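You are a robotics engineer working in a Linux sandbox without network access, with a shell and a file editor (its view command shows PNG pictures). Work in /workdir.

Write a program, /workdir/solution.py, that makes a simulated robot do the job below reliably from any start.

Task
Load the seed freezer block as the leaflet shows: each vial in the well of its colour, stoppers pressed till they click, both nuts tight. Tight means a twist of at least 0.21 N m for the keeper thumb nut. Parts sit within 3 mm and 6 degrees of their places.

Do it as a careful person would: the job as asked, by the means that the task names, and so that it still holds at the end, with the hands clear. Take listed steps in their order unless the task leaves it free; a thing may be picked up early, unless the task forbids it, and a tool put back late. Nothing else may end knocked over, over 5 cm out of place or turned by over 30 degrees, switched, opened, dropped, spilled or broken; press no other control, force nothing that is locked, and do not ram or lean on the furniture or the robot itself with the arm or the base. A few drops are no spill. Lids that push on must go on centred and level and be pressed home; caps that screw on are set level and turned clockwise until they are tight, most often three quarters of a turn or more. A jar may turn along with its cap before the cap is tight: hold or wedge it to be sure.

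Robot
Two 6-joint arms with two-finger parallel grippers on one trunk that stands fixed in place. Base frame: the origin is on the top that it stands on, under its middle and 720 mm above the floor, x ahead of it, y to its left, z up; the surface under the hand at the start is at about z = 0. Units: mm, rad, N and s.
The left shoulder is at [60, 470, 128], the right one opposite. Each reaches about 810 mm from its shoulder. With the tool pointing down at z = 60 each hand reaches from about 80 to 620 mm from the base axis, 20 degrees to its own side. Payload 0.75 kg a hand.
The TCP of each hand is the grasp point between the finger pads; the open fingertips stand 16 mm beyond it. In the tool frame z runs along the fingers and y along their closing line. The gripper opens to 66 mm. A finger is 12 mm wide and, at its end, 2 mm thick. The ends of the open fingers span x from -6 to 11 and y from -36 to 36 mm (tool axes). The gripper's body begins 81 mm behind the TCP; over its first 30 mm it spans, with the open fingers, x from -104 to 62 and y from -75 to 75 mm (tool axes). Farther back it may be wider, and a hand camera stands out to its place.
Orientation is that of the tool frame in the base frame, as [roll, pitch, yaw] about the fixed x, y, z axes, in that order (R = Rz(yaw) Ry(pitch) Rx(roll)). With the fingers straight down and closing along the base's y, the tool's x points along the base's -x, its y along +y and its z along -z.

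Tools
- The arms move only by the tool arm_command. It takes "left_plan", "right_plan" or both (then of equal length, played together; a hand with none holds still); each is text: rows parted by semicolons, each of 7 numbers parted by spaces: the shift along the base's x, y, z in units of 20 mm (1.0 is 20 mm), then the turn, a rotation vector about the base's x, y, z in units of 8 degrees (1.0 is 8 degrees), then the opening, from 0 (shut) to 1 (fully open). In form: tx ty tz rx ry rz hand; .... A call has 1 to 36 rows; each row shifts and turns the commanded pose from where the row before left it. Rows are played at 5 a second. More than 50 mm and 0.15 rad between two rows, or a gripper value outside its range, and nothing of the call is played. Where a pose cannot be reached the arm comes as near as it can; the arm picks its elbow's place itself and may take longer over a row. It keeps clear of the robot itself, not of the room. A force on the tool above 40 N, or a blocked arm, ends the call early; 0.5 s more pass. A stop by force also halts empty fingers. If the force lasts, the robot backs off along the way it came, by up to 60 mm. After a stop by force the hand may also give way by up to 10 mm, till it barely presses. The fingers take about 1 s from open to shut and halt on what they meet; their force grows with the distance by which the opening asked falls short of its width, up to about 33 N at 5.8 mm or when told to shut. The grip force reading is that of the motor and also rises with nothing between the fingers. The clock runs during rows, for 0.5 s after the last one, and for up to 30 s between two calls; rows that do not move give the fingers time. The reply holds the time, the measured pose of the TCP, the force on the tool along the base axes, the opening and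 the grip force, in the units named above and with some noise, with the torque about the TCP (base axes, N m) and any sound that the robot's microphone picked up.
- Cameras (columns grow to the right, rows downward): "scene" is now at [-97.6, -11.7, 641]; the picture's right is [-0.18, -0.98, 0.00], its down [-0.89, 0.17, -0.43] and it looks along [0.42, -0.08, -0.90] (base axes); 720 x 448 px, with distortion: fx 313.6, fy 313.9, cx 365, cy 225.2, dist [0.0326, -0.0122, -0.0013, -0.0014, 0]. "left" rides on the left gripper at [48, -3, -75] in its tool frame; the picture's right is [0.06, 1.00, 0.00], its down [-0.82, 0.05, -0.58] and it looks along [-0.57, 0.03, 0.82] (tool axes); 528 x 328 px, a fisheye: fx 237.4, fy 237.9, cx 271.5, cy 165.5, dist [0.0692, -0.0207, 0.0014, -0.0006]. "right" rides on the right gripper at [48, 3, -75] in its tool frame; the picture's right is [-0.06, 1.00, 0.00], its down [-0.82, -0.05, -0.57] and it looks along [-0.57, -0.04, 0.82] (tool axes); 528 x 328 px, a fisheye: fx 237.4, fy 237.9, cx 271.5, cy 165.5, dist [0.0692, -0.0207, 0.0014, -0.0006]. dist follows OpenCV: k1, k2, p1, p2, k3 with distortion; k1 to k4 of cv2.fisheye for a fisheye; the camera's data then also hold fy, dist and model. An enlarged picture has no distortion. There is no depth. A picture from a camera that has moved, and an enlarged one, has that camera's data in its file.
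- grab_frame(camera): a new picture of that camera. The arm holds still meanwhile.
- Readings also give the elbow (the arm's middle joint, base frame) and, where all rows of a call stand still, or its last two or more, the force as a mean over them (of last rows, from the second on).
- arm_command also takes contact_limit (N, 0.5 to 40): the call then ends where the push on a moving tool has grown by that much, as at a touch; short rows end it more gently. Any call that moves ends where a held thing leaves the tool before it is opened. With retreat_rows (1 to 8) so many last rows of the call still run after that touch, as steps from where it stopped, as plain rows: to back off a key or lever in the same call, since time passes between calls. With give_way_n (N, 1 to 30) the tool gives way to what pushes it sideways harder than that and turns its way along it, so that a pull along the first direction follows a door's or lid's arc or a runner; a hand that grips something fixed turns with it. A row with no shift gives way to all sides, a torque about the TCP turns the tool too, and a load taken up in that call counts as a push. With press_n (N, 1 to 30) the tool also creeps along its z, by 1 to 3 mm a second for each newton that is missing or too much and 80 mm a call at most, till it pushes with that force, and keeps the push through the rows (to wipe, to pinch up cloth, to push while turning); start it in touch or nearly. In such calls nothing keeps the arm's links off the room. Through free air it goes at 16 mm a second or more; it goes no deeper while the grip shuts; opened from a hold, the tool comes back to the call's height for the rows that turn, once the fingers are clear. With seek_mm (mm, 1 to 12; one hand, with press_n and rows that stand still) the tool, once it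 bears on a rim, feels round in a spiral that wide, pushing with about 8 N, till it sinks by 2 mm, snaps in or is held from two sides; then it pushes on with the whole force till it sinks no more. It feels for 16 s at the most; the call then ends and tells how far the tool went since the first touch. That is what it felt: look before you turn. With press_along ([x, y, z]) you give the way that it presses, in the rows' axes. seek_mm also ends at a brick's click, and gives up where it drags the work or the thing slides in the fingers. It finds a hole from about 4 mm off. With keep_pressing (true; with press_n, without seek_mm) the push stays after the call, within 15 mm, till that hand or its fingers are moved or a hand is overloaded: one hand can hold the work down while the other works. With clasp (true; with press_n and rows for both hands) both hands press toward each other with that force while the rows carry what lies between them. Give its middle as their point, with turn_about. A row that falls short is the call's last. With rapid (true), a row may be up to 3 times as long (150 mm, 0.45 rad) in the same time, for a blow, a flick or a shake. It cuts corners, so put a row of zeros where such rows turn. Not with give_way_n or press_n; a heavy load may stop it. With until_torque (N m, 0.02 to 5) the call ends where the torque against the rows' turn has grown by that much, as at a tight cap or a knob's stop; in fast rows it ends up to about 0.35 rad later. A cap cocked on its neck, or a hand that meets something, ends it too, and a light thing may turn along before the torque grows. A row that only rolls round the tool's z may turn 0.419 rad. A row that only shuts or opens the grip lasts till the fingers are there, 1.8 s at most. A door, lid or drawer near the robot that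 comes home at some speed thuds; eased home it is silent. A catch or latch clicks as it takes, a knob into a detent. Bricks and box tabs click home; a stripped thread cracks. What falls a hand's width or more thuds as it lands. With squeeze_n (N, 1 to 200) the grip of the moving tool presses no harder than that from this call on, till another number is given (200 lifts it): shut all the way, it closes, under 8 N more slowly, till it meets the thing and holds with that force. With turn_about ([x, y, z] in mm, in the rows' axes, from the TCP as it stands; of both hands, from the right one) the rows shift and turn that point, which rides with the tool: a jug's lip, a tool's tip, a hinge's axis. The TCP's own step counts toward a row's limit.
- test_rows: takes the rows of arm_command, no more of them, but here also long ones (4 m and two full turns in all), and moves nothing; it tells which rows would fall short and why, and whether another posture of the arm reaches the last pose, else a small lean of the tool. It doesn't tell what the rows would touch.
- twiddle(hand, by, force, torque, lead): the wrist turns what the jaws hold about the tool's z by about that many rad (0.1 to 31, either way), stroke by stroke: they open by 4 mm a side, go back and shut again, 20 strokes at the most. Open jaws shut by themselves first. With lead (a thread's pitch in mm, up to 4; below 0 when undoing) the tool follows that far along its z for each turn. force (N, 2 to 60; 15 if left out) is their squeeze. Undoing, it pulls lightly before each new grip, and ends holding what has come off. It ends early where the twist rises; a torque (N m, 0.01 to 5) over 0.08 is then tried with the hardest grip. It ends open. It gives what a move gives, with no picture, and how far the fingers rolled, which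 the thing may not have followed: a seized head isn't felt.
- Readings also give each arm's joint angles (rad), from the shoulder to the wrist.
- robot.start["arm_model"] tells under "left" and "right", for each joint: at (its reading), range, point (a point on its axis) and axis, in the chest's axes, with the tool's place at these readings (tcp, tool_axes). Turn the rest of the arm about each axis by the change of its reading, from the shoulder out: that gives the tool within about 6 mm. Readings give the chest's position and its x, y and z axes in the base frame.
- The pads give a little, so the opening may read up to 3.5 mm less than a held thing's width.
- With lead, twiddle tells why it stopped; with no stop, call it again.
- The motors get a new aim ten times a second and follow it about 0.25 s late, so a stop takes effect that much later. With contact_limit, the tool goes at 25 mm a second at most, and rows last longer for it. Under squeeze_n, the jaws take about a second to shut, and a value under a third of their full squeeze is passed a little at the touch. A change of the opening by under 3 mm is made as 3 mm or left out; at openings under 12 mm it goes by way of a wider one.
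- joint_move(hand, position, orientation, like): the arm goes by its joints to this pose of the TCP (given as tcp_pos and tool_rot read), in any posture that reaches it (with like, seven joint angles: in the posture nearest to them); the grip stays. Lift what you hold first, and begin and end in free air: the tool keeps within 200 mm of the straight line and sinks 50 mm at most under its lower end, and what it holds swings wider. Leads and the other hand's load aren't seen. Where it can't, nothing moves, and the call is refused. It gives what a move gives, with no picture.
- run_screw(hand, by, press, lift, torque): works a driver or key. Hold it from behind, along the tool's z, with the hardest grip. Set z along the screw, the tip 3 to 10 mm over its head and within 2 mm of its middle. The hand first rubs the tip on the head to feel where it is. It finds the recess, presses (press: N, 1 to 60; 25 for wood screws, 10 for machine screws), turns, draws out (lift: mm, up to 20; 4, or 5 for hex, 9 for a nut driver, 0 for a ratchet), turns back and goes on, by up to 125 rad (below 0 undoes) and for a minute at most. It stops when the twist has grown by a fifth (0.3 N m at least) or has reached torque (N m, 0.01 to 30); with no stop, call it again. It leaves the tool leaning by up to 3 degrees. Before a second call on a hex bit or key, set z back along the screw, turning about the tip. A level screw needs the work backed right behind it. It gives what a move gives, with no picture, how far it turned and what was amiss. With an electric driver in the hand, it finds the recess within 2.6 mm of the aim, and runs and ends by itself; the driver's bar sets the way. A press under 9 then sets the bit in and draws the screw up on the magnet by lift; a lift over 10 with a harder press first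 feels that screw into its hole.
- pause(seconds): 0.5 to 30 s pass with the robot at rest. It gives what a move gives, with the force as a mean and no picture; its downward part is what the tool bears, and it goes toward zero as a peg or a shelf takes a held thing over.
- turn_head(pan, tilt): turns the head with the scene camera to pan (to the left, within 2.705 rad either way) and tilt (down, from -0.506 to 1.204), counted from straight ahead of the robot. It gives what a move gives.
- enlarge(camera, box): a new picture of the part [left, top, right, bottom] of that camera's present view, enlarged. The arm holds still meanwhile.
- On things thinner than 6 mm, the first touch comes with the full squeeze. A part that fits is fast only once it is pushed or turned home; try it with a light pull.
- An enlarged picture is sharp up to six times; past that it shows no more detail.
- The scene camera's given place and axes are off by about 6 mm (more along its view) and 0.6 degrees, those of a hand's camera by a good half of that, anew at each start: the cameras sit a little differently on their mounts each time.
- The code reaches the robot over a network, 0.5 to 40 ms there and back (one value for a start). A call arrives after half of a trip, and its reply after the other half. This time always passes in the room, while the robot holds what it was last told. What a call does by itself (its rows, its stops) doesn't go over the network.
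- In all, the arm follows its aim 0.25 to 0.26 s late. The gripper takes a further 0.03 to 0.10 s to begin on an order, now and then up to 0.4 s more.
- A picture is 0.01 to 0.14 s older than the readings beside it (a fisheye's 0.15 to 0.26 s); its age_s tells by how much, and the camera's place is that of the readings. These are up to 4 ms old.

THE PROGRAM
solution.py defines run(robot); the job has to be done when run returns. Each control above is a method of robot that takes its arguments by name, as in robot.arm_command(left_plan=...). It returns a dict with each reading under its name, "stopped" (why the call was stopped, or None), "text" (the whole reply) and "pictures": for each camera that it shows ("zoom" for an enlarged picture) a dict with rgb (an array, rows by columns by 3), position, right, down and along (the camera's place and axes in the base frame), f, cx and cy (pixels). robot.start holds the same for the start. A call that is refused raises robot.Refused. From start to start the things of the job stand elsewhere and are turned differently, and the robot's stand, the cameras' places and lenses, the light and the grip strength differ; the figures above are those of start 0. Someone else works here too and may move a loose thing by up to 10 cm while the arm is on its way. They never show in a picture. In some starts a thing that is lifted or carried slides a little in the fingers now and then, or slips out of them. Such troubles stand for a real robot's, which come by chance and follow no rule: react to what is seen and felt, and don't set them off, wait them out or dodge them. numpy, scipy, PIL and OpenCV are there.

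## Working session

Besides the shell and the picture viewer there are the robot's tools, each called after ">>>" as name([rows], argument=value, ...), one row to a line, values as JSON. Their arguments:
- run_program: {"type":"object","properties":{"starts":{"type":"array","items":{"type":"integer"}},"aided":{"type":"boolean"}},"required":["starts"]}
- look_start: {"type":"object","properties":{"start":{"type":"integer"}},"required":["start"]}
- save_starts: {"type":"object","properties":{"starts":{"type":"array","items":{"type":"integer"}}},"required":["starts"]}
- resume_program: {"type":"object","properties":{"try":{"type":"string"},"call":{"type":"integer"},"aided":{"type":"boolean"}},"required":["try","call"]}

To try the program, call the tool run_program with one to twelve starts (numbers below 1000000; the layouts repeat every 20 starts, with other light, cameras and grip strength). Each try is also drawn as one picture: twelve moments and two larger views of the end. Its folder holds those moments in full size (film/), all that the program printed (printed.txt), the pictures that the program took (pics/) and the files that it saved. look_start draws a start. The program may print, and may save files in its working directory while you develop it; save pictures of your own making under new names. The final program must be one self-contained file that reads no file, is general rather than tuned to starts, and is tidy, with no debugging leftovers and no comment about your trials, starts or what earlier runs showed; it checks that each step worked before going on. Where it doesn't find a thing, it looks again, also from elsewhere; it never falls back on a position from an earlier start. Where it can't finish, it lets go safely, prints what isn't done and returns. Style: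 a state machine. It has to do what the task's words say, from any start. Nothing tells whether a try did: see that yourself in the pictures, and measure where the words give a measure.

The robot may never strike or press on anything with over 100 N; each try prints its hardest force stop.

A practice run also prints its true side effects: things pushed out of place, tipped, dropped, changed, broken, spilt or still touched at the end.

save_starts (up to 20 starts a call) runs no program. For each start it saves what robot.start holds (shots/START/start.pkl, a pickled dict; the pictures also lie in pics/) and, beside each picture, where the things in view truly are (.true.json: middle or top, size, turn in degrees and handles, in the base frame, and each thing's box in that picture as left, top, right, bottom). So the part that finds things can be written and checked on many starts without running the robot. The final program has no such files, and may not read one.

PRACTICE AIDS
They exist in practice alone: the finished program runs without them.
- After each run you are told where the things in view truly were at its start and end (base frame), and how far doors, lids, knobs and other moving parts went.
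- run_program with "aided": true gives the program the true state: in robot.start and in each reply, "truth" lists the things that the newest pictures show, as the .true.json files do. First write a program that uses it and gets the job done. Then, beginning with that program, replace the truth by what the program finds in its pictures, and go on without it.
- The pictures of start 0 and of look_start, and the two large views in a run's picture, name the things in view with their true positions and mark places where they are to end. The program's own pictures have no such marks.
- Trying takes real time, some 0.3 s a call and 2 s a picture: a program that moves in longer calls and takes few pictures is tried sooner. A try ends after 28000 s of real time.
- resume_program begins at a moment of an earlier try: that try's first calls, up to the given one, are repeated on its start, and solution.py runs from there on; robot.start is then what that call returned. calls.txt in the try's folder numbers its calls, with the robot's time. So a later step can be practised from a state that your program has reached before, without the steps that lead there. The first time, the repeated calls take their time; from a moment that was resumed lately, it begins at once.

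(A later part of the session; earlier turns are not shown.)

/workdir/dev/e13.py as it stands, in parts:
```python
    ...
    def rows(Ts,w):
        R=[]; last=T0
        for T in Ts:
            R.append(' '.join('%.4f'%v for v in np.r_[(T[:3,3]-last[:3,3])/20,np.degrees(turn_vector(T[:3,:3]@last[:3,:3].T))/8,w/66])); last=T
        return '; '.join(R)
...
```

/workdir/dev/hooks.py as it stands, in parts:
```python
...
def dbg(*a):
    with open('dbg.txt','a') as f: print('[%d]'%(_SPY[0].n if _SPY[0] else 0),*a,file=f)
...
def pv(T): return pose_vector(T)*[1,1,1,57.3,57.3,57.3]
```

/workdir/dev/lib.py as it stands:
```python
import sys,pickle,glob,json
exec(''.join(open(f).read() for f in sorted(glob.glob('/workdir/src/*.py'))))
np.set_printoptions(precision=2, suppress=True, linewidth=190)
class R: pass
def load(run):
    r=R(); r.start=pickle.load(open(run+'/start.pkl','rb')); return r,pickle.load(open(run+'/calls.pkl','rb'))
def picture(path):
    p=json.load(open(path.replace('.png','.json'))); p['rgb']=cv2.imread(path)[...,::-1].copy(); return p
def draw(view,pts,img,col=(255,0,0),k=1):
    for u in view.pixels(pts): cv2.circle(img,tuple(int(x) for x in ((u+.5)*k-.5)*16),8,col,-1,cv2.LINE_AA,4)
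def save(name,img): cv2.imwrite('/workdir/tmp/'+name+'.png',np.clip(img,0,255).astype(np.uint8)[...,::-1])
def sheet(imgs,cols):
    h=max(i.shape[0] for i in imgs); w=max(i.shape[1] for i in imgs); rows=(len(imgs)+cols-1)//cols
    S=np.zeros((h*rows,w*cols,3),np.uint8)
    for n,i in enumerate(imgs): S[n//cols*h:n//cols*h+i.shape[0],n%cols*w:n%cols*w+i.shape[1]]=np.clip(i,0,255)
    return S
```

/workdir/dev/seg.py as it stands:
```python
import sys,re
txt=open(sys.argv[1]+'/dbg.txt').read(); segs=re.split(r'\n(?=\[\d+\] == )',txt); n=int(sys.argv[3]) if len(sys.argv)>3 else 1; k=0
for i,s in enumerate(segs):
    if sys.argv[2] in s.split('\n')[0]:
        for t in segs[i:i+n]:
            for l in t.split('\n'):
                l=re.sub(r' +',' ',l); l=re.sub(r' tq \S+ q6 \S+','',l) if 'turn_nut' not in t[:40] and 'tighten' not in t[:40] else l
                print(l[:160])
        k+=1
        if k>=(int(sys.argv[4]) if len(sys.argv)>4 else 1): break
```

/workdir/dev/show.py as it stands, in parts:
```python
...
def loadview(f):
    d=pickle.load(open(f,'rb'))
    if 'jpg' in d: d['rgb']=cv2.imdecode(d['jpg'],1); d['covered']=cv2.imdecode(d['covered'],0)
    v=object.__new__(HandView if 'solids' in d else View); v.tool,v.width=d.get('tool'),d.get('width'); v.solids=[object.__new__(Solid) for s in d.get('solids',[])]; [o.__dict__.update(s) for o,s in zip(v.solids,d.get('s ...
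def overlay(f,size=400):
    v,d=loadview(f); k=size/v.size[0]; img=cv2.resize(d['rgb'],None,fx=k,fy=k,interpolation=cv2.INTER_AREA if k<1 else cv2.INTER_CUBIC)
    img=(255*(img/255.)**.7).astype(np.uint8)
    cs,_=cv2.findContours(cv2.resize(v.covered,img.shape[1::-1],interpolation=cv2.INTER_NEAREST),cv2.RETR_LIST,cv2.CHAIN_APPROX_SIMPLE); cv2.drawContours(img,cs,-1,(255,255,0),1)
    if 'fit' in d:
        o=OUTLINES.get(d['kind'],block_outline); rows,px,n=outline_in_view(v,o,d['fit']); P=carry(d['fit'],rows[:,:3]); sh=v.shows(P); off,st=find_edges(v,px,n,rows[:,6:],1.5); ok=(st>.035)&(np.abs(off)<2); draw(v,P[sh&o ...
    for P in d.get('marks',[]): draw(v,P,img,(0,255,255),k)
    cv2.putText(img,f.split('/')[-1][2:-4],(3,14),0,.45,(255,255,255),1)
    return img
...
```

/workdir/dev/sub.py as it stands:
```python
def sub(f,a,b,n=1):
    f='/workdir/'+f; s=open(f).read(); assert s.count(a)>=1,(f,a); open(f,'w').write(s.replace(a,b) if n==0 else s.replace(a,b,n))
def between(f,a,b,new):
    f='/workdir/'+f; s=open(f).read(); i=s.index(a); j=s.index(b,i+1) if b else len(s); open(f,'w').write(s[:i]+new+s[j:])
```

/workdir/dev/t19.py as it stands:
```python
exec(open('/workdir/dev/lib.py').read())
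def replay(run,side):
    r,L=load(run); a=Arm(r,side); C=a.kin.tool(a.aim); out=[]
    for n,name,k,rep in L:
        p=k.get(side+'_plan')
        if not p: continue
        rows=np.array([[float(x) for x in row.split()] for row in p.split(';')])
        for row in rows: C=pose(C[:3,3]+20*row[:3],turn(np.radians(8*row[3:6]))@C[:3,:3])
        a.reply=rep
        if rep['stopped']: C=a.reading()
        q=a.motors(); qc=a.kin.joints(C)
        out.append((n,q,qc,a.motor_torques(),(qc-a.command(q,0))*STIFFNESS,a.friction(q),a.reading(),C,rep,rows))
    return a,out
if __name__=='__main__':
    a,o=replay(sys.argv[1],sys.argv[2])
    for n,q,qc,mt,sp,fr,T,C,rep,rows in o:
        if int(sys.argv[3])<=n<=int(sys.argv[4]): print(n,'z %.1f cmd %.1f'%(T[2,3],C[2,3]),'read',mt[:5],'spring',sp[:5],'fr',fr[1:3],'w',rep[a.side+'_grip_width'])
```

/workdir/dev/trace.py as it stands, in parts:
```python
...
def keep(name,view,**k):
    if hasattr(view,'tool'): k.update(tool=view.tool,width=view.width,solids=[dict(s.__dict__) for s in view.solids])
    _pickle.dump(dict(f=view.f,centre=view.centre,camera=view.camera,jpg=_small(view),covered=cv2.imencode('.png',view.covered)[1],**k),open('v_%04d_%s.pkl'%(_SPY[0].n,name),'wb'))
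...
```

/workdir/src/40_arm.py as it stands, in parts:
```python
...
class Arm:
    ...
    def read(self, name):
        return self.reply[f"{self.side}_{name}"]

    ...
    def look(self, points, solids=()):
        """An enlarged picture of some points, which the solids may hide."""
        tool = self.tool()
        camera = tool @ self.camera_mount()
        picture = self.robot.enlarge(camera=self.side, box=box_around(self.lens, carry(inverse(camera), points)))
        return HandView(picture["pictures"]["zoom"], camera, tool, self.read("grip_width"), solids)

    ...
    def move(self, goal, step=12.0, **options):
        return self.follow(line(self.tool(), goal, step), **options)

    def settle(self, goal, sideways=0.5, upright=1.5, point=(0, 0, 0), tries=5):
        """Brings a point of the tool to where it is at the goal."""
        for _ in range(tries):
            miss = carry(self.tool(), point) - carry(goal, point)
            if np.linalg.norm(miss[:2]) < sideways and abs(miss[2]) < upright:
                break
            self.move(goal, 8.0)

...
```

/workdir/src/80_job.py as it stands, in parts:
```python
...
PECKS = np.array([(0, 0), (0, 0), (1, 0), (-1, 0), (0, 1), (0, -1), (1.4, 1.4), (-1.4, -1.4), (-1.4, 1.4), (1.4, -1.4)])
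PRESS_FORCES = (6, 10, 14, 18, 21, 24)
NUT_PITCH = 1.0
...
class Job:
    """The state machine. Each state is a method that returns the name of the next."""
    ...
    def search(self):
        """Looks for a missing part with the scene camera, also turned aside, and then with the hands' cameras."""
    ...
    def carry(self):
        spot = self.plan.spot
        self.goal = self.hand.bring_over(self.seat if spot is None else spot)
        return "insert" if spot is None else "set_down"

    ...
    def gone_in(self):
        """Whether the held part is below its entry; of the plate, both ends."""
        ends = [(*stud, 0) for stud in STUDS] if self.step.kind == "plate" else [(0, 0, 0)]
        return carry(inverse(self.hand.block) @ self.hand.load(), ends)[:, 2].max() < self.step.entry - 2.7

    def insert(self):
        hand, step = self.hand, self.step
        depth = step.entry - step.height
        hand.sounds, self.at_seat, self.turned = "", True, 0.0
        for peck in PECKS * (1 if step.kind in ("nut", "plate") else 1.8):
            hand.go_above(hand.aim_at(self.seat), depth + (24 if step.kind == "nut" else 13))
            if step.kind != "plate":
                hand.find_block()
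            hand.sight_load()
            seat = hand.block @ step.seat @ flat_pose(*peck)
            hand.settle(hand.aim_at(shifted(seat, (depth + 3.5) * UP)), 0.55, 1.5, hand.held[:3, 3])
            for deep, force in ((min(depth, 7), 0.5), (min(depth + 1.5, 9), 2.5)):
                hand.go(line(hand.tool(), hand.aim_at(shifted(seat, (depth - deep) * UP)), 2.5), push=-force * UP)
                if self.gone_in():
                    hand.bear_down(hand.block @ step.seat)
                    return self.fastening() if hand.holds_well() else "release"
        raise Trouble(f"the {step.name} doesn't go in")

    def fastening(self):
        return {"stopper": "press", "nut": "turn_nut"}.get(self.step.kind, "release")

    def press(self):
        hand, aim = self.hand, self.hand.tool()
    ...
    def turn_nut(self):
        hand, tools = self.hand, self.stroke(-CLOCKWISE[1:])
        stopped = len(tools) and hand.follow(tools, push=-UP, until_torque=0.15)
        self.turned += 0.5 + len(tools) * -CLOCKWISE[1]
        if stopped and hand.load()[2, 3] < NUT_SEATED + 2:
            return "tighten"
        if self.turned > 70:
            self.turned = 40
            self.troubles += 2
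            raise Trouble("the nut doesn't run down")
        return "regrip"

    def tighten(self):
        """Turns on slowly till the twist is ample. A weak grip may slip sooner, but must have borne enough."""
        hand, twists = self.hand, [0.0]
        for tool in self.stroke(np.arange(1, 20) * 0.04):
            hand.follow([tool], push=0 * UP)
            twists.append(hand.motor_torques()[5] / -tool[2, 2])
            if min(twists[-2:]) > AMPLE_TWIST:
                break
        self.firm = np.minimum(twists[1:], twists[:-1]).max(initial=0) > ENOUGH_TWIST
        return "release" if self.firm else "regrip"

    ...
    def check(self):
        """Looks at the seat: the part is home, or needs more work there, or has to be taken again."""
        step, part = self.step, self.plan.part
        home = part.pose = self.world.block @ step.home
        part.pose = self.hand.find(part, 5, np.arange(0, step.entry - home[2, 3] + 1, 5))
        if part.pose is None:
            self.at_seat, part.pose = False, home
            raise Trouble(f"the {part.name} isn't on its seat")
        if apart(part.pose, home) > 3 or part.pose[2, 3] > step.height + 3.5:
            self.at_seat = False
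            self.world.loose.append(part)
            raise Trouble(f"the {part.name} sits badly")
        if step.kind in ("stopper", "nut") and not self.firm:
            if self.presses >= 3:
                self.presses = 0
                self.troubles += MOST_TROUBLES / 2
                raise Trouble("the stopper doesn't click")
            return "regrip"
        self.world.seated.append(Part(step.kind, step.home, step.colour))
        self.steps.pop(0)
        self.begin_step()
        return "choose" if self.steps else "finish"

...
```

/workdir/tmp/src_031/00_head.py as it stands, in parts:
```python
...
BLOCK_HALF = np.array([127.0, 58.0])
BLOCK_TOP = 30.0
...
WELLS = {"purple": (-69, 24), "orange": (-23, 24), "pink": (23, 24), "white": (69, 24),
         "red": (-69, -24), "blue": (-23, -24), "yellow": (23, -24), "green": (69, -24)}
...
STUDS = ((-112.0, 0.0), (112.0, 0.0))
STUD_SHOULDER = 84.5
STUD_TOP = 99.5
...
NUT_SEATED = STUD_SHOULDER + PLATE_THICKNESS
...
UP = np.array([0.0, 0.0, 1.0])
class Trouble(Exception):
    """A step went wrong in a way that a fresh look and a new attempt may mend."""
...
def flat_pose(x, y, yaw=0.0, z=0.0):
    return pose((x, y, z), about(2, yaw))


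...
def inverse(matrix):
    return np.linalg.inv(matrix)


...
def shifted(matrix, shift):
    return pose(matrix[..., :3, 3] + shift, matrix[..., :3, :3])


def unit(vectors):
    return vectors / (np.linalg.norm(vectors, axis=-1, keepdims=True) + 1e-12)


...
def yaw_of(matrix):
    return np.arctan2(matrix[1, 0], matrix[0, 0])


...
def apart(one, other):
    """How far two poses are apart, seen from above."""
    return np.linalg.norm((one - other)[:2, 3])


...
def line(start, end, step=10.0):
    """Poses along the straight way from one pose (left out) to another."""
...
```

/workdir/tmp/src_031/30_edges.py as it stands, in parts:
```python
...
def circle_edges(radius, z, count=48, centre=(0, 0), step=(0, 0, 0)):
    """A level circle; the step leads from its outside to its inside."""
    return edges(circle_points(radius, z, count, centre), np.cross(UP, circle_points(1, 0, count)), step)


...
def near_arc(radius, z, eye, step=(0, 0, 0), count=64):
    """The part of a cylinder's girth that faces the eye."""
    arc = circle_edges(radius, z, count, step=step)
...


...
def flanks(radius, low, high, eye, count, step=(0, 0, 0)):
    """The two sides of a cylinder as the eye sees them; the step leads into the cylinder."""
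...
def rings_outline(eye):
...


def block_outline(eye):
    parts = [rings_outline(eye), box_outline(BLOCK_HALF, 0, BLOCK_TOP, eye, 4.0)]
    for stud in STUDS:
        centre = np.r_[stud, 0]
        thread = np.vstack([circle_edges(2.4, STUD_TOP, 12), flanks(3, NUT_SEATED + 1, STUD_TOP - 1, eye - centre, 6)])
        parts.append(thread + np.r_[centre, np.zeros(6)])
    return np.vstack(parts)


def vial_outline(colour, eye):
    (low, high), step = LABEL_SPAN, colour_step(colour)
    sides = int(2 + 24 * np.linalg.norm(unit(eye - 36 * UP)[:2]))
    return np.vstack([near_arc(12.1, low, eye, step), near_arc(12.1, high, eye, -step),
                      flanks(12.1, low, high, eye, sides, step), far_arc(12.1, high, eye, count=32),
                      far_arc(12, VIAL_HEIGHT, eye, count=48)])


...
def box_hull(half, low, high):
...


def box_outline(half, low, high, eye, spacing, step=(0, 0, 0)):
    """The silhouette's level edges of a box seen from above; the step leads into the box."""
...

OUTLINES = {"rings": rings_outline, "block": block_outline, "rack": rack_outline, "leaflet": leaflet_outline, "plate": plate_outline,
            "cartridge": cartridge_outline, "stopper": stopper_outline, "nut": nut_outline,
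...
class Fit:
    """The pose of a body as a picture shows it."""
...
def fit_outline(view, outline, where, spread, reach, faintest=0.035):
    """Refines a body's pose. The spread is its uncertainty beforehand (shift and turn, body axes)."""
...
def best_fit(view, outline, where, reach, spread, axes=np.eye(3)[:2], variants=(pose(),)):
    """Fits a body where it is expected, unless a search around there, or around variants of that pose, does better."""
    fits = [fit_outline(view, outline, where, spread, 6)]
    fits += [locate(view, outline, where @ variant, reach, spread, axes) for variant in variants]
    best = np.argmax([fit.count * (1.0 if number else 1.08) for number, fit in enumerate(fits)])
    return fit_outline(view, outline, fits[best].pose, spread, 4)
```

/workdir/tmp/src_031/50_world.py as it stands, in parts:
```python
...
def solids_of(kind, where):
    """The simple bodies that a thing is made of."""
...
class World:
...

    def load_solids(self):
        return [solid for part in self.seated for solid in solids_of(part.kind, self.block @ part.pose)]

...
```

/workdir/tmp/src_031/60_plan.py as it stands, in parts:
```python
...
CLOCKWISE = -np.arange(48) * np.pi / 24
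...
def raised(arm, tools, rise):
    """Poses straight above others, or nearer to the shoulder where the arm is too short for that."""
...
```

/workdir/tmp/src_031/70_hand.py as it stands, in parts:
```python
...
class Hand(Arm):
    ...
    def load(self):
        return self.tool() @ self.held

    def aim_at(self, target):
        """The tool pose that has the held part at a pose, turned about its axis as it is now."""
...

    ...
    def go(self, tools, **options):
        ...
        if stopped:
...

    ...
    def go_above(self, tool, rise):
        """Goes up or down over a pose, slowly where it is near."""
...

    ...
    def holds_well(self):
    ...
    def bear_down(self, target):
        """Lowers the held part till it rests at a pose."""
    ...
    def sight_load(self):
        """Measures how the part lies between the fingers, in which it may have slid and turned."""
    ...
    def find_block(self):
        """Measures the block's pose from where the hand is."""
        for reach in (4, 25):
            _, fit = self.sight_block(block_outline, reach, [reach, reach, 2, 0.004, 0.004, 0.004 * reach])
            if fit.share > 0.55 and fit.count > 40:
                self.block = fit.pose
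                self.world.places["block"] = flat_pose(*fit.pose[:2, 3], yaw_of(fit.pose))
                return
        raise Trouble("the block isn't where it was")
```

```bash
cd /workdir && cat > dev/t23.py <<'EOF'
import re,glob,sys,numpy as np
np.set_printoptions(precision=1,suppress=True)
def vec(s): return np.array(s.split(),float)
kind=sys.argv[1]; rows=[]
for run in sorted(sum((glob.glob(g) for g in sys.argv[2:]),[])):
    txt=open(run+'/dbg.txt').read(); segs=re.split(r'\n(?=\[\d+\] == )',txt)
    for i,s in enumerate(segs[:-1]):
        h=s.split('\n')[0]
        if '== insert' in h and re.search(kind+' t=',h) and 'TROUBLE' not in s:
            P=re.findall(r'miss \[([^\]]*)\] load \[([^\]]*)\]',s); q=vec(re.search(r'settled .* q \[([^\]]*)\]',s).group(1))
            aim=vec(P[0][1])-vec(P[0][0]); fin=vec(P[-1][1]); a=q[0]; R=np.array([[np.cos(a),np.sin(a)],[-np.sin(a),np.cos(a)]])
            st=vec(re.search(r'settled \[([^\]]*)\]',s).group(1))
            tilt=np.pi-q[1]-q[2]-q[4]
            rows.append((tilt,s.count('settled'),*(R@(fin-aim)[:2]),*(R@vec(P[0][0])[:2]),vec(P[0][1])[2],q[2],q[3],q[5],run[-7:]))
rows.sort()
for r in rows:
    if r[1]>1 or r[0]>.35: print('tilt %.2f n %d fin-aim r %.1f t %.1f | miss1 r %.1f t %.1f z %.1f el %.2f q4 %.2f q6 %.1f %s'%r)
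A=np.array([r[:6] for r in rows])
for lo,hi in((-1,.1),(.1,.35),(.35,1)):
    B=A[(A[:,0]>=lo)&(A[:,0]<hi)]; print(lo,hi,len(B),'multi',(B[:,1]>1).sum(),'fin mean',B[:,2:4].mean(0),'sd',B[:,2:4].std(0),'miss1',B[:,4:].mean(0),B[:,4:].std(0))
EOF
python3 dev/t23.py stopper 'runs/03[13]_start*'; python3 dev/t23.py vial 'runs/03[13]_start*' | tail -12
```

```text
tilt 0.10 n 2 fin-aim r 0.0 t 0.0 | miss1 r 0.2 t 0.1 z 69.3 el 0.92 q4 0.00 q6 -0.0 start44
tilt 0.32 n 2 fin-aim r -0.0 t -0.8 | miss1 r 3.9 t -0.5 z 72.3 el 1.35 q4 0.48 q6 -1.1 start40
tilt 0.33 n 2 fin-aim r 0.2 t -0.2 | miss1 r 3.4 t -0.6 z 72.2 el 0.85 q4 -0.14 q6 0.3 start47
tilt 0.35 n 1 fin-aim r 0.9 t -0.0 | miss1 r 1.2 t 0.4 z 66.4 el 0.91 q4 0.08 q6 -0.3 start54
tilt 0.37 n 1 fin-aim r 0.3 t 0.2 | miss1 r 0.9 t 1.3 z 68.0 el 1.00 q4 0.05 q6 -0.2 start54
tilt 0.41 n 1 fin-aim r 0.8 t -0.5 | miss1 r 0.5 t 0.1 z 66.1 el 1.47 q4 0.06 q6 -0.1 start44
tilt 0.42 n 1 fin-aim r 1.1 t -0.1 | miss1 r 0.7 t 0.3 z 66.2 el 1.86 q4 0.17 q6 -0.5 start49
tilt 0.42 n 1 fin-aim r 0.1 t -0.1 | miss1 r 0.3 t -0.3 z 66.3 el 1.49 q4 -0.13 q6 0.2 start42
tilt 0.42 n 1 fin-aim r 0.7 t 0.3 | miss1 r -1.7 t -0.6 z 66.3 el 0.93 q4 0.02 q6 -0.0 _start1
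tilt 0.42 n 1 fin-aim r 0.2 t -0.3 | miss1 r -0.8 t 0.2 z 66.2 el 0.94 q4 0.08 q6 0.0 _start3
tilt 0.43 n 1 fin-aim r 0.5 t -0.6 | miss1 r 0.8 t -0.7 z 66.8 el 1.14 q4 -0.01 q6 0.1 start46
tilt 0.44 n 1 fin-aim r 0.1 t 0.0 | miss1 r -0.9 t -0.4 z 66.2 el 0.93 q4 -0.07 q6 0.1 start47
tilt 0.44 n 3 fin-aim r -0.5 t 0.5 | miss1 r 4.0 t -0.7 z 71.8 el 1.78 q4 -0.12 q6 0.2 start42
tilt 0.45 n 2 fin-aim r 0.1 t -0.4 | miss1 r 3.2 t 1.8 z 72.4 el 1.78 q4 0.04 q6 -0.1 start19
tilt 0.45 n 1 fin-aim r -0.7 t -0.2 | miss1 r 0.0 t -0.2 z 66.2 el 0.82 q4 0.02 q6 -0.1 start51
tilt 0.50 n 6 fin-aim r -1.2 t 0.7 | miss1 r 3.1 t -0.5 z 72.0 el 0.97 q4 -0.03 q6 0.0 start49
tilt 0.52 n 2 fin-aim r -0.6 t 1.4 | miss1 r 2.0 t -1.4 z 72.0 el 1.73 q4 -0.09 q6 0.2 start46
tilt 0.53 n 2 fin-aim r -0.2 t 0.1 | miss1 r 2.3 t 0.8 z 71.9 el 1.04 q4 0.01 q6 0.0 start46
tilt 0.53 n 5 fin-aim r -0.1 t 0.2 | miss1 r 2.5 t 1.1 z 73.1 el 0.90 q4 -0.14 q6 0.2 start44
tilt 0.54 n 5 fin-aim r -0.5 t 0.0 | miss1 r 2.6 t 1.5 z 72.8 el 0.79 q4 0.02 q6 -0.1 start44
tilt 0.54 n 1 fin-aim r 0.1 t 0.1 | miss1 r -0.8 t -0.3 z 66.5 el 0.83 q4 -0.07 q6 0.1 start44
tilt 0.54 n 6 fin-aim r -0.9 t 0.5 | miss1 r 3.3 t -1.1 z 72.3 el 1.78 q4 -0.58 q6 0.8 start42
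tilt 0.58 n 1 fin-aim r 1.1 t 0.3 | miss1 r 0.7 t -0.0 z 70.3 el 0.89 q4 0.01 q6 -0.1 start49
tilt 0.58 n 3 fin-aim r -0.2 t 0.1 | miss1 r 3.3 t -0.6 z 71.7 el 1.30 q4 -0.16 q6 0.2 start49
tilt 0.59 n 1 fin-aim r -0.2 t 0.1 | miss1 r 0.0 t 0.3 z 67.4 el 0.82 q4 -0.08 q6 0.1 start49
tilt 0.64 n 6 fin-aim r 0.7 t -0.3 | miss1 r 2.5 t -1.5 z 72.0 el 1.80 q4 -0.34 q6 0.4 start51
tilt 0.76 n 5 fin-aim r -1.0 t -0.5 | miss1 r 2.0 t 0.7 z 72.3 el 0.85 q4 0.10 q6 -0.2 start44
-1 0.1 35 multi 0 fin mean [0.6 0.1] sd [0.6 0.4] miss1 [0.4 0.1] [0.6 0.5]
0.1 0.35 39 multi 3 fin mean [ 0.3 -0.1] sd [0.6 0.3] miss1 [ 0.4 -0. ] [1.1 0.5]
0.35 1 24 multi 11 fin mean [0.  0.1] sd [0.6 0.4] miss1 [1.3 0. ] [1.5 0.9]
tilt 0.45 n 1 fin-aim r -1.0 t 0.3 | miss1 r -0.8 t 0.2 z 20.6 el 0.72 q4 -0.22 q6 0.3 start40
tilt 0.46 n 1 fin-aim r -1.1 t 0.3 | miss1 r -1.0 t 0.3 z 25.5 el 0.72 q4 -0.29 q6 0.5 start45
tilt 0.46 n 1 fin-aim r 0.0 t -0.1 | miss1 r -0.2 t 0.3 z 24.5 el 0.75 q4 0.08 q6 0.0 start47
tilt 0.47 n 1 fin-aim r 0.1 t -1.1 | miss1 r -0.4 t -0.6 z 23.3 el 1.85 q4 -0.30 q6 -2.6 start42
tilt 0.51 n 1 fin-aim r 0.5 t -0.5 | miss1 r -0.7 t -0.6 z 19.5 el 1.26 q4 0.07 q6 -0.1 start46
tilt 0.51 n 1 fin-aim r 1.0 t -0.4 | miss1 r 0.1 t -0.2 z 19.7 el 0.77 q4 -0.18 q6 0.4 start51
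tilt 0.62 n 1 fin-aim r 1.3 t -0.8 | miss1 r 0.8 t -0.8 z 23.1 el 1.56 q4 0.10 q6 -0.2 start47
tilt 0.64 n 1 fin-aim r -0.8 t -0.1 | miss1 r -0.5 t 0.2 z 19.8 el 0.70 q4 -0.12 q6 0.1 start40
tilt 0.66 n 1 fin-aim r -1.1 t -0.4 | miss1 r -0.9 t -0.2 z 23.6 el 1.45 q4 -0.04 q6 0.1 start45
-1 0.1 40 multi 3 fin mean [-0.3  0.1] sd [0.6 0.3] miss1 [0. 0.] [0.8 0.4]
0.1 0.35 43 multi 5 fin mean [ 0. -0.] sd [0.6 0.4] miss1 [0. 0.] [0.6 0.4]
0.35 1 18 multi 0 fin mean [-0.1 -0.1] sd [0.7 0.4] miss1 [-0.3  0.1] [0.7 0.5]
```

```bash
cd /workdir && python3 dev/seg.py runs/033_start44 "insert the keeper plate" 3 | cut -c1-260; python3 dev/t19.py runs/033_start44 left 648 660 | cut -c1-200; grep -h -i "hardest" runs/033_start*/printed.txt | head -3; ls runs/033_start44 | grep -v "^v_\|^ck_"
```

```text
[649] == insert the keeper plate t=846 cpu 52 real 895
[651] load plate chg [ 0.03 -0.03 0.01 -0.02 -0.01] grip pt [ 2.67 -0.17 7.86] lean 0.3 z 112.6 0.78 128 w 13.3
[652] settled [ 0.32 -0.42 0.59] q [-0.89 0.75 0.91 0. 1.49 -0.79]
[653] push -0.5 5 miss [-0.18 -0.22 -0.41] load [377.1 75.39 89.46] F [3.6, -3.5, 4.3] 
[654] push -1.5 3 miss [-0.07 0.17 2.97] load [377.17 75.86 83.85] F [4.3, -5.3, 14.9] 
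[655] push -3.5 1 miss [-0.07 0.27 2.9 ] load [377.28 75.78 83.77] F [-1.9, 1.6, 11.8] 
[656] push -6.0 1 miss [-0.08 0.07 2.88] load [377.25 75.7 83.75] F [-13.1, 15.9, 9.0] 
[656] == release the keeper plate t=854 cpu 53 real 906
[657] STOPPED arm_command stopped in row 1 (left hand): the force on the tool passed its limit at 40 N (the readings are from after the stop); the commanded pos
[658] == check the keeper plate t=856 cpu 53 real 908
[659] find plate off [ 0.09 -0.29 -0.38 -0.08] at [377.38 75.81 84.12] 0.86 146 truth [374. 77. 96.] 0 
648 z 151.6 cmd 159.8 read [ 0.25  2.02 -1.76 -0.06  0.34] spring [ 0.64  2.11 -1.08 -0.09 -0.31] fr [2.51 1.3 ] w 13.3
650 z 137.2 cmd 142.9 read [ 0.04  1.96  1.38  0.05 -0.39] spring [ 0.51  2.01  1.01 -0.09 -0.35] fr [2.51 1.3 ] w 13.3
652 z 125.6 cmd 130.5 read [ 0.03  1.99  1.24  0.05 -0.41] spring [-0.11  1.83  2.04  0.03 -0.85] fr [2.51 1.3 ] w 13.3
653 z 114.1 cmd 117.5 read [-0.29  1.62  1.14  0.04 -0.33] spring [ 0.15  2.43  1.48 -0.06 -0.48] fr [2.5 1.3] w 13.3
654 z 108.5 cmd 106.3 read [ 0.08  6.4   4.09 -0.04 -0.62] spring [ 0.73  2.95  4.22 -0.23 -1.82] fr [2.51 1.3 ] w 13.3
655 z 108.4 cmd 101.8 read [ 0.21  7.09  3.39 -0.12 -0.01] spring [ 0.64  4.92  2.21 -0.17 -0.58] fr [2.5 1.3] w 13.3
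656 z 108.4 cmd 99.8 read [ 0.15  9.46  2.28 -0.01  0.5 ] spring [ 0.84  5.63  1.82 -0.28 -0.56] fr [2.5 1.3] w 13.3
657 z 106.6 cmd 106.6 read [ 0.16 -0.25 -1.09  0.09  0.33] spring [0.   3.41 1.41 0.   0.  ] fr [2.51 1.3 ] w 24.9
658 z 155.8 cmd 171.3 read [-0.51 -2.05 -1.84  0.1   0.33] spring [-0.04 -1.13  2.03  0.05 -0.34] fr [2.49 1.3 ] w 26.2
660 z 153.4 cmd 155.4 read [ 0.41 -2.52  1.54 -0.11 -0.37] spring [-0.34 -0.06  5.31  1.01 -2.03] fr [2.02 1.3 ] w 66.0
calls.pkl
calls.txt
dbg.txt
film
film.png
pics
printed.txt
solution.py
start.pkl
```

```bash
cd /workdir && cat > dev/t24.py <<'EOF'
exec(open('/workdir/dev/show.py').read().split("if __name__")[0])
import re
def vec(s): return np.array(s.split(),float)
rows=[]
for run in sorted(sum((glob.glob(g) for g in sys.argv[1:]),[])):
    txt=open(run+'/dbg.txt').read(); segs=re.split(r'\n(?=\[\d+\] == )',txt)
    for i,s in enumerate(segs[:-1]):
        h=s.split('\n')[0]; m=re.search(r'== insert the (\w+) vial(\'s stopper)? t=',h)
        if m and 'TROUBLE' not in s:
            P=re.findall(r'miss \[([^\]]*)\] load \[([^\]]*)\]',s); fin=vec(P[-1][1])
            if m.group(2):
                P=re.findall(r'miss \[([^\]]*)\] load \[([^\]]*)\]',segs[i+1]); fin=vec(P[-1][1])
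            n=int(re.findall(r'\[(\d+)\]\s+block',s)[-1]); v,d=loadview('%s/v_%04d_block.pkl'%(run,n)); well=[*WELLS[m.group(1)],30]
            out=[bool(m.group(2)),fin[2]-(64.5 if m.group(2) else 10)]
            u=unit((carry(d['fit'],well)-v.eye)*[1,1,0])[:2]; R_=np.array([u,[-u[1],u[0]]])
            for sz,st in((2,.004),(.5,.004),(.2,.002),(.02,.0005)):
                f=fit_outline(v,block_outline,flat_pose(*d['fit'][:2,3],yaw_of(d['fit'])),[4,4,sz,st,st,.016],8) if sz<2 else Fit(d['fit'],0,0,0)
                w=carry(f.pose,[*well[:2],72 if m.group(2) else 30]); out+=[*(R_@(fin-w)[:2]),carry(f.pose,well)[2]-30,f.share]
            rows.append(out)
A=np.array(rows); np.save('tmp/t24.npy',A)
for k in(0,1):
    B=A[A[:,0]==k]; print('stopper' if k else 'vial',len(B),'z err',B[:,1].mean().round(2),B[:,1].std().round(2))
    for j in range(4): C=B[:,2+4*j:6+4*j]; print('  ',C.mean(0),C.std(0),'corr z %.2f'%np.corrcoef(B[:,1],C[:,2])[0,1],'corr r,z %.2f'%np.corrcoef(C[:,0],C[:,2])[0,1])
EOF
python3 dev/t24.py 'runs/03[13]_start*'
```

```text
vial 101 z err -0.42 1.15
   [-0.02  0.01 -0.58  0.  ] [0.54 0.44 0.61 0.  ] corr z 0.14 corr r,z -0.04
   [-0.05  0.02 -0.55  0.86] [0.53 0.44 0.42 0.05] corr z 0.12 corr r,z -0.03
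   [-0.03  0.02 -0.23  0.82] [0.54 0.44 0.17 0.07] corr z -0.00 corr r,z 0.05
   [-0.02  0.01 -0.    0.78] [0.56 0.45 0.01 0.09] corr z -0.01 corr r,z 0.10
stopper 98 z err -0.27 0.65
   [-0.17 -0.02 -0.71  0.  ] [0.99 0.35 0.64 0.  ] corr z 0.58 corr r,z -0.23
   [-0.26 -0.01 -0.63  0.86] [1.   0.39 0.46 0.07] corr z 0.57 corr r,z -0.26
   [-0.25 -0.   -0.21  0.82] [0.98 0.43 0.14 0.08] corr z 0.47 corr r,z -0.17
   [-0.23  0.   -0.    0.78] [0.98 0.44 0.   0.08] corr z 0.14 corr r,z -0.07
```

```bash
cd /workdir && cp -r src tmp/src_033
cat > tmp/p1.py <<'EOF'
exec(open('/workdir/dev/sub.py').read())
sub('src/30_edges.py','''    best = np.argmax([fit.count * (1.0 if number else 1.08) for number, fit in enumerate(fits)])''',
'''    best = np.argmax([fit.count * fit.share * (1.0 if number else 1.15) for number, fit in enumerate(fits)])''')
between('src/30_edges.py','def block_outline(eye):','def vial_outline','''def placed(rows, where):
    return np.hstack([carry(where, rows[:, :3]), rows[:, 3:6] @ where[:3, :3].T, rows[:, 6:]])


def stud_outline(eye):
    """The threaded end of a stud, and its shoulder as it shows through the plate."""
    return np.vstack([circle_edges(2.3, STUD_TOP, 32), flanks(2.9, NUT_SEATED + 0.5, STUD_TOP - 1, eye, 14),
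                      near_arc(6, STUD_SHOULDER, eye, count=48)])


def block_outline(eye):
    studs = [placed(stud_outline(eye - (*stud, 0))[::3], flat_pose(*stud)) for stud in STUDS]
    return np.vstack([rings_outline(eye), box_outline(BLOCK_HALF, 0, BLOCK_TOP, eye, 4.0), *studs])


''')
sub('src/70_hand.py','[reach, reach, 2, 0.004, 0.004, 0.004 * reach]','[reach, reach, 0.6, 0.004, 0.004, 0.004 * reach]')
sub('src/70_hand.py','''        raise Trouble("the block isn't where it was")''','''        raise Trouble("the block isn't where it was")

    def find_stud(self, stud):
        """Tells the block's place by a stud, as the plate hides the rings. The held nut is moved out of the view."""
        tool, where = self.tool(), self.world.block @ flat_pose(*stud)
        eye, nut, away = (tool @ self.mount)[:3, 3], carry(self.load(), 5 * UP), unit(tool[:3, 0] * [-1, -1, 0])
        shadow = eye + (nut - eye) * (eye[2] - STUD_TOP) / (eye[2] - nut[2])
        self.move(raised(self, shifted(tool, max(0, 28 - (shadow - where[:3, 3]) @ away) * away), 0))
        wide = self.look(carry(where, box_hull((50, 55), STUD_SHOULDER, STUD_TOP)), solids_of("nut", self.load()))
        keep('wide', wide, where=where)
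        view = self.look(carry(where, box_hull((20, 20), STUD_SHOULDER, STUD_TOP)), solids_of("nut", self.load()))
        fit = best_fit(view, stud_outline, where, 8, [8, 8, 0.01, 0.001, 0.001, 0.001])
        keep('stud', view, where=where, fit=fit.pose, kind='stud')
        dbg('  stud', pv(inverse(where) @ fit.pose)[:3], '%.2f' % fit.share, fit.count)
        if fit.share < 0.4:
            raise Trouble("the stud isn't where it was")
        self.world.drag_block(stud, fit.pose)
        self.block = self.world.block''')
sub('src/50_world.py','''    def load_solids(self):''','''    def drag_block(self, stud, where):
        """Takes the block to have slid so that a stud is at a pose, while its far end has lagged behind."""
        x, y, _ = (where[:3, 3] - carry(self.block, (-stud[0], 0, 0))) * np.sign(stud[0])
        self.places["block"] = flat_pose(*where[:2, 3], np.arctan2(y, x)) @ flat_pose(-stud[0], 0)

    def load_solids(self):''')
between('src/80_job.py','    def insert(self):','    def fastening','''    def insert(self):
        hand, step = self.hand, self.step
        depth = step.entry - step.height
        hand.sounds, self.at_seat, self.turned = "", True, 0.0
        for peck in PECKS * (1 if step.kind in ("nut", "plate") else 1.8):
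            hand.go_above(hand.aim_at(self.seat), depth + 13)
            if step.kind == "nut":
                hand.find_stud(step.place)
                hand.move(shifted(hand.aim_at(self.seat), (depth + 10) * UP))
            elif step.kind != "plate":
                hand.find_block()
            hand.sight_load()
            entry = shifted(hand.block @ step.seat @ flat_pose(*peck), depth * UP)
            hand.settle(hand.aim_at(shifted(entry, 3.5 * UP)), 0.55, 1.5, hand.held[:3, 3])
            for deep, force in ENTERING:
                hand.go(line(hand.tool(), hand.aim_at(shifted(entry, -deep * UP)), 2.5), push=-force * UP)
                if self.gone_in():
                    hand.bear_down(hand.block @ step.seat)
                    return self.fastening() if hand.holds_well() else "release"
        raise Trouble(f"the {step.name} doesn't go in")

''')
sub('src/80_job.py','PRESS_FORCES = ','ENTERING = ((2.5, 0.5), (4.0, 1.5), (4.5, 3.5))     # how deep the part is aimed, and the push on it\nPRESS_FORCES = ')
sub('src/80_job.py','''        self.turned += 0.5 + len(tools) * -CLOCKWISE[1]
''','''        self.turned += 0.5 + len(tools) * -CLOCKWISE[1]
        self.world.drag_block(self.step.place, hand.load())
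''')
sub('src/80_job.py','''        self.firm = np.minimum(twists[1:]''','''        self.world.drag_block(self.step.place, hand.load())
        self.firm = np.minimum(twists[1:]''')
sub('src/80_job.py','''apart(part.pose, home) > 3 or''','''apart(part.pose, home) > 6 or''')
sub('src/30_edges.py','"rings": rings_outline, "block": block_outline, "rack"','"rack"')
EOF
cat dev/sub.py; python3 tmp/p1.py
sed -i "s/o=OUTLINES.get(d\['kind'\],block_outline)/o={**OUTLINES,'rings':rings_outline,'stud':stud_outline}.get(d['kind'],block_outline)/" dev/show.py
cat > dev/only.py <<'EOF'
_ji=Job.__init__
def _init(s,r): _ji(s,r); s.steps=[t for t in s.steps if t.kind in _ONLY]
Job.__init__=_init
EOF
(cat dev/trace.py dev/only.py; echo "_ONLY=('plate','nut')") > tmp/x.py; ./build.sh tmp/x.py && echo ok
```

```text
def sub(f,a,b,n=1):
    f='/workdir/'+f; s=open(f).read(); assert s.count(a)>=1,(f,a); open(f,'w').write(s.replace(a,b) if n==0 else s.replace(a,b,n))
def between(f,a,b,new):
    f='/workdir/'+f; s=open(f).read(); i=s.index(a); j=s.index(b,i+1) if b else len(s); open(f,'w').write(s[:i]+new+s[j:])
ok
```

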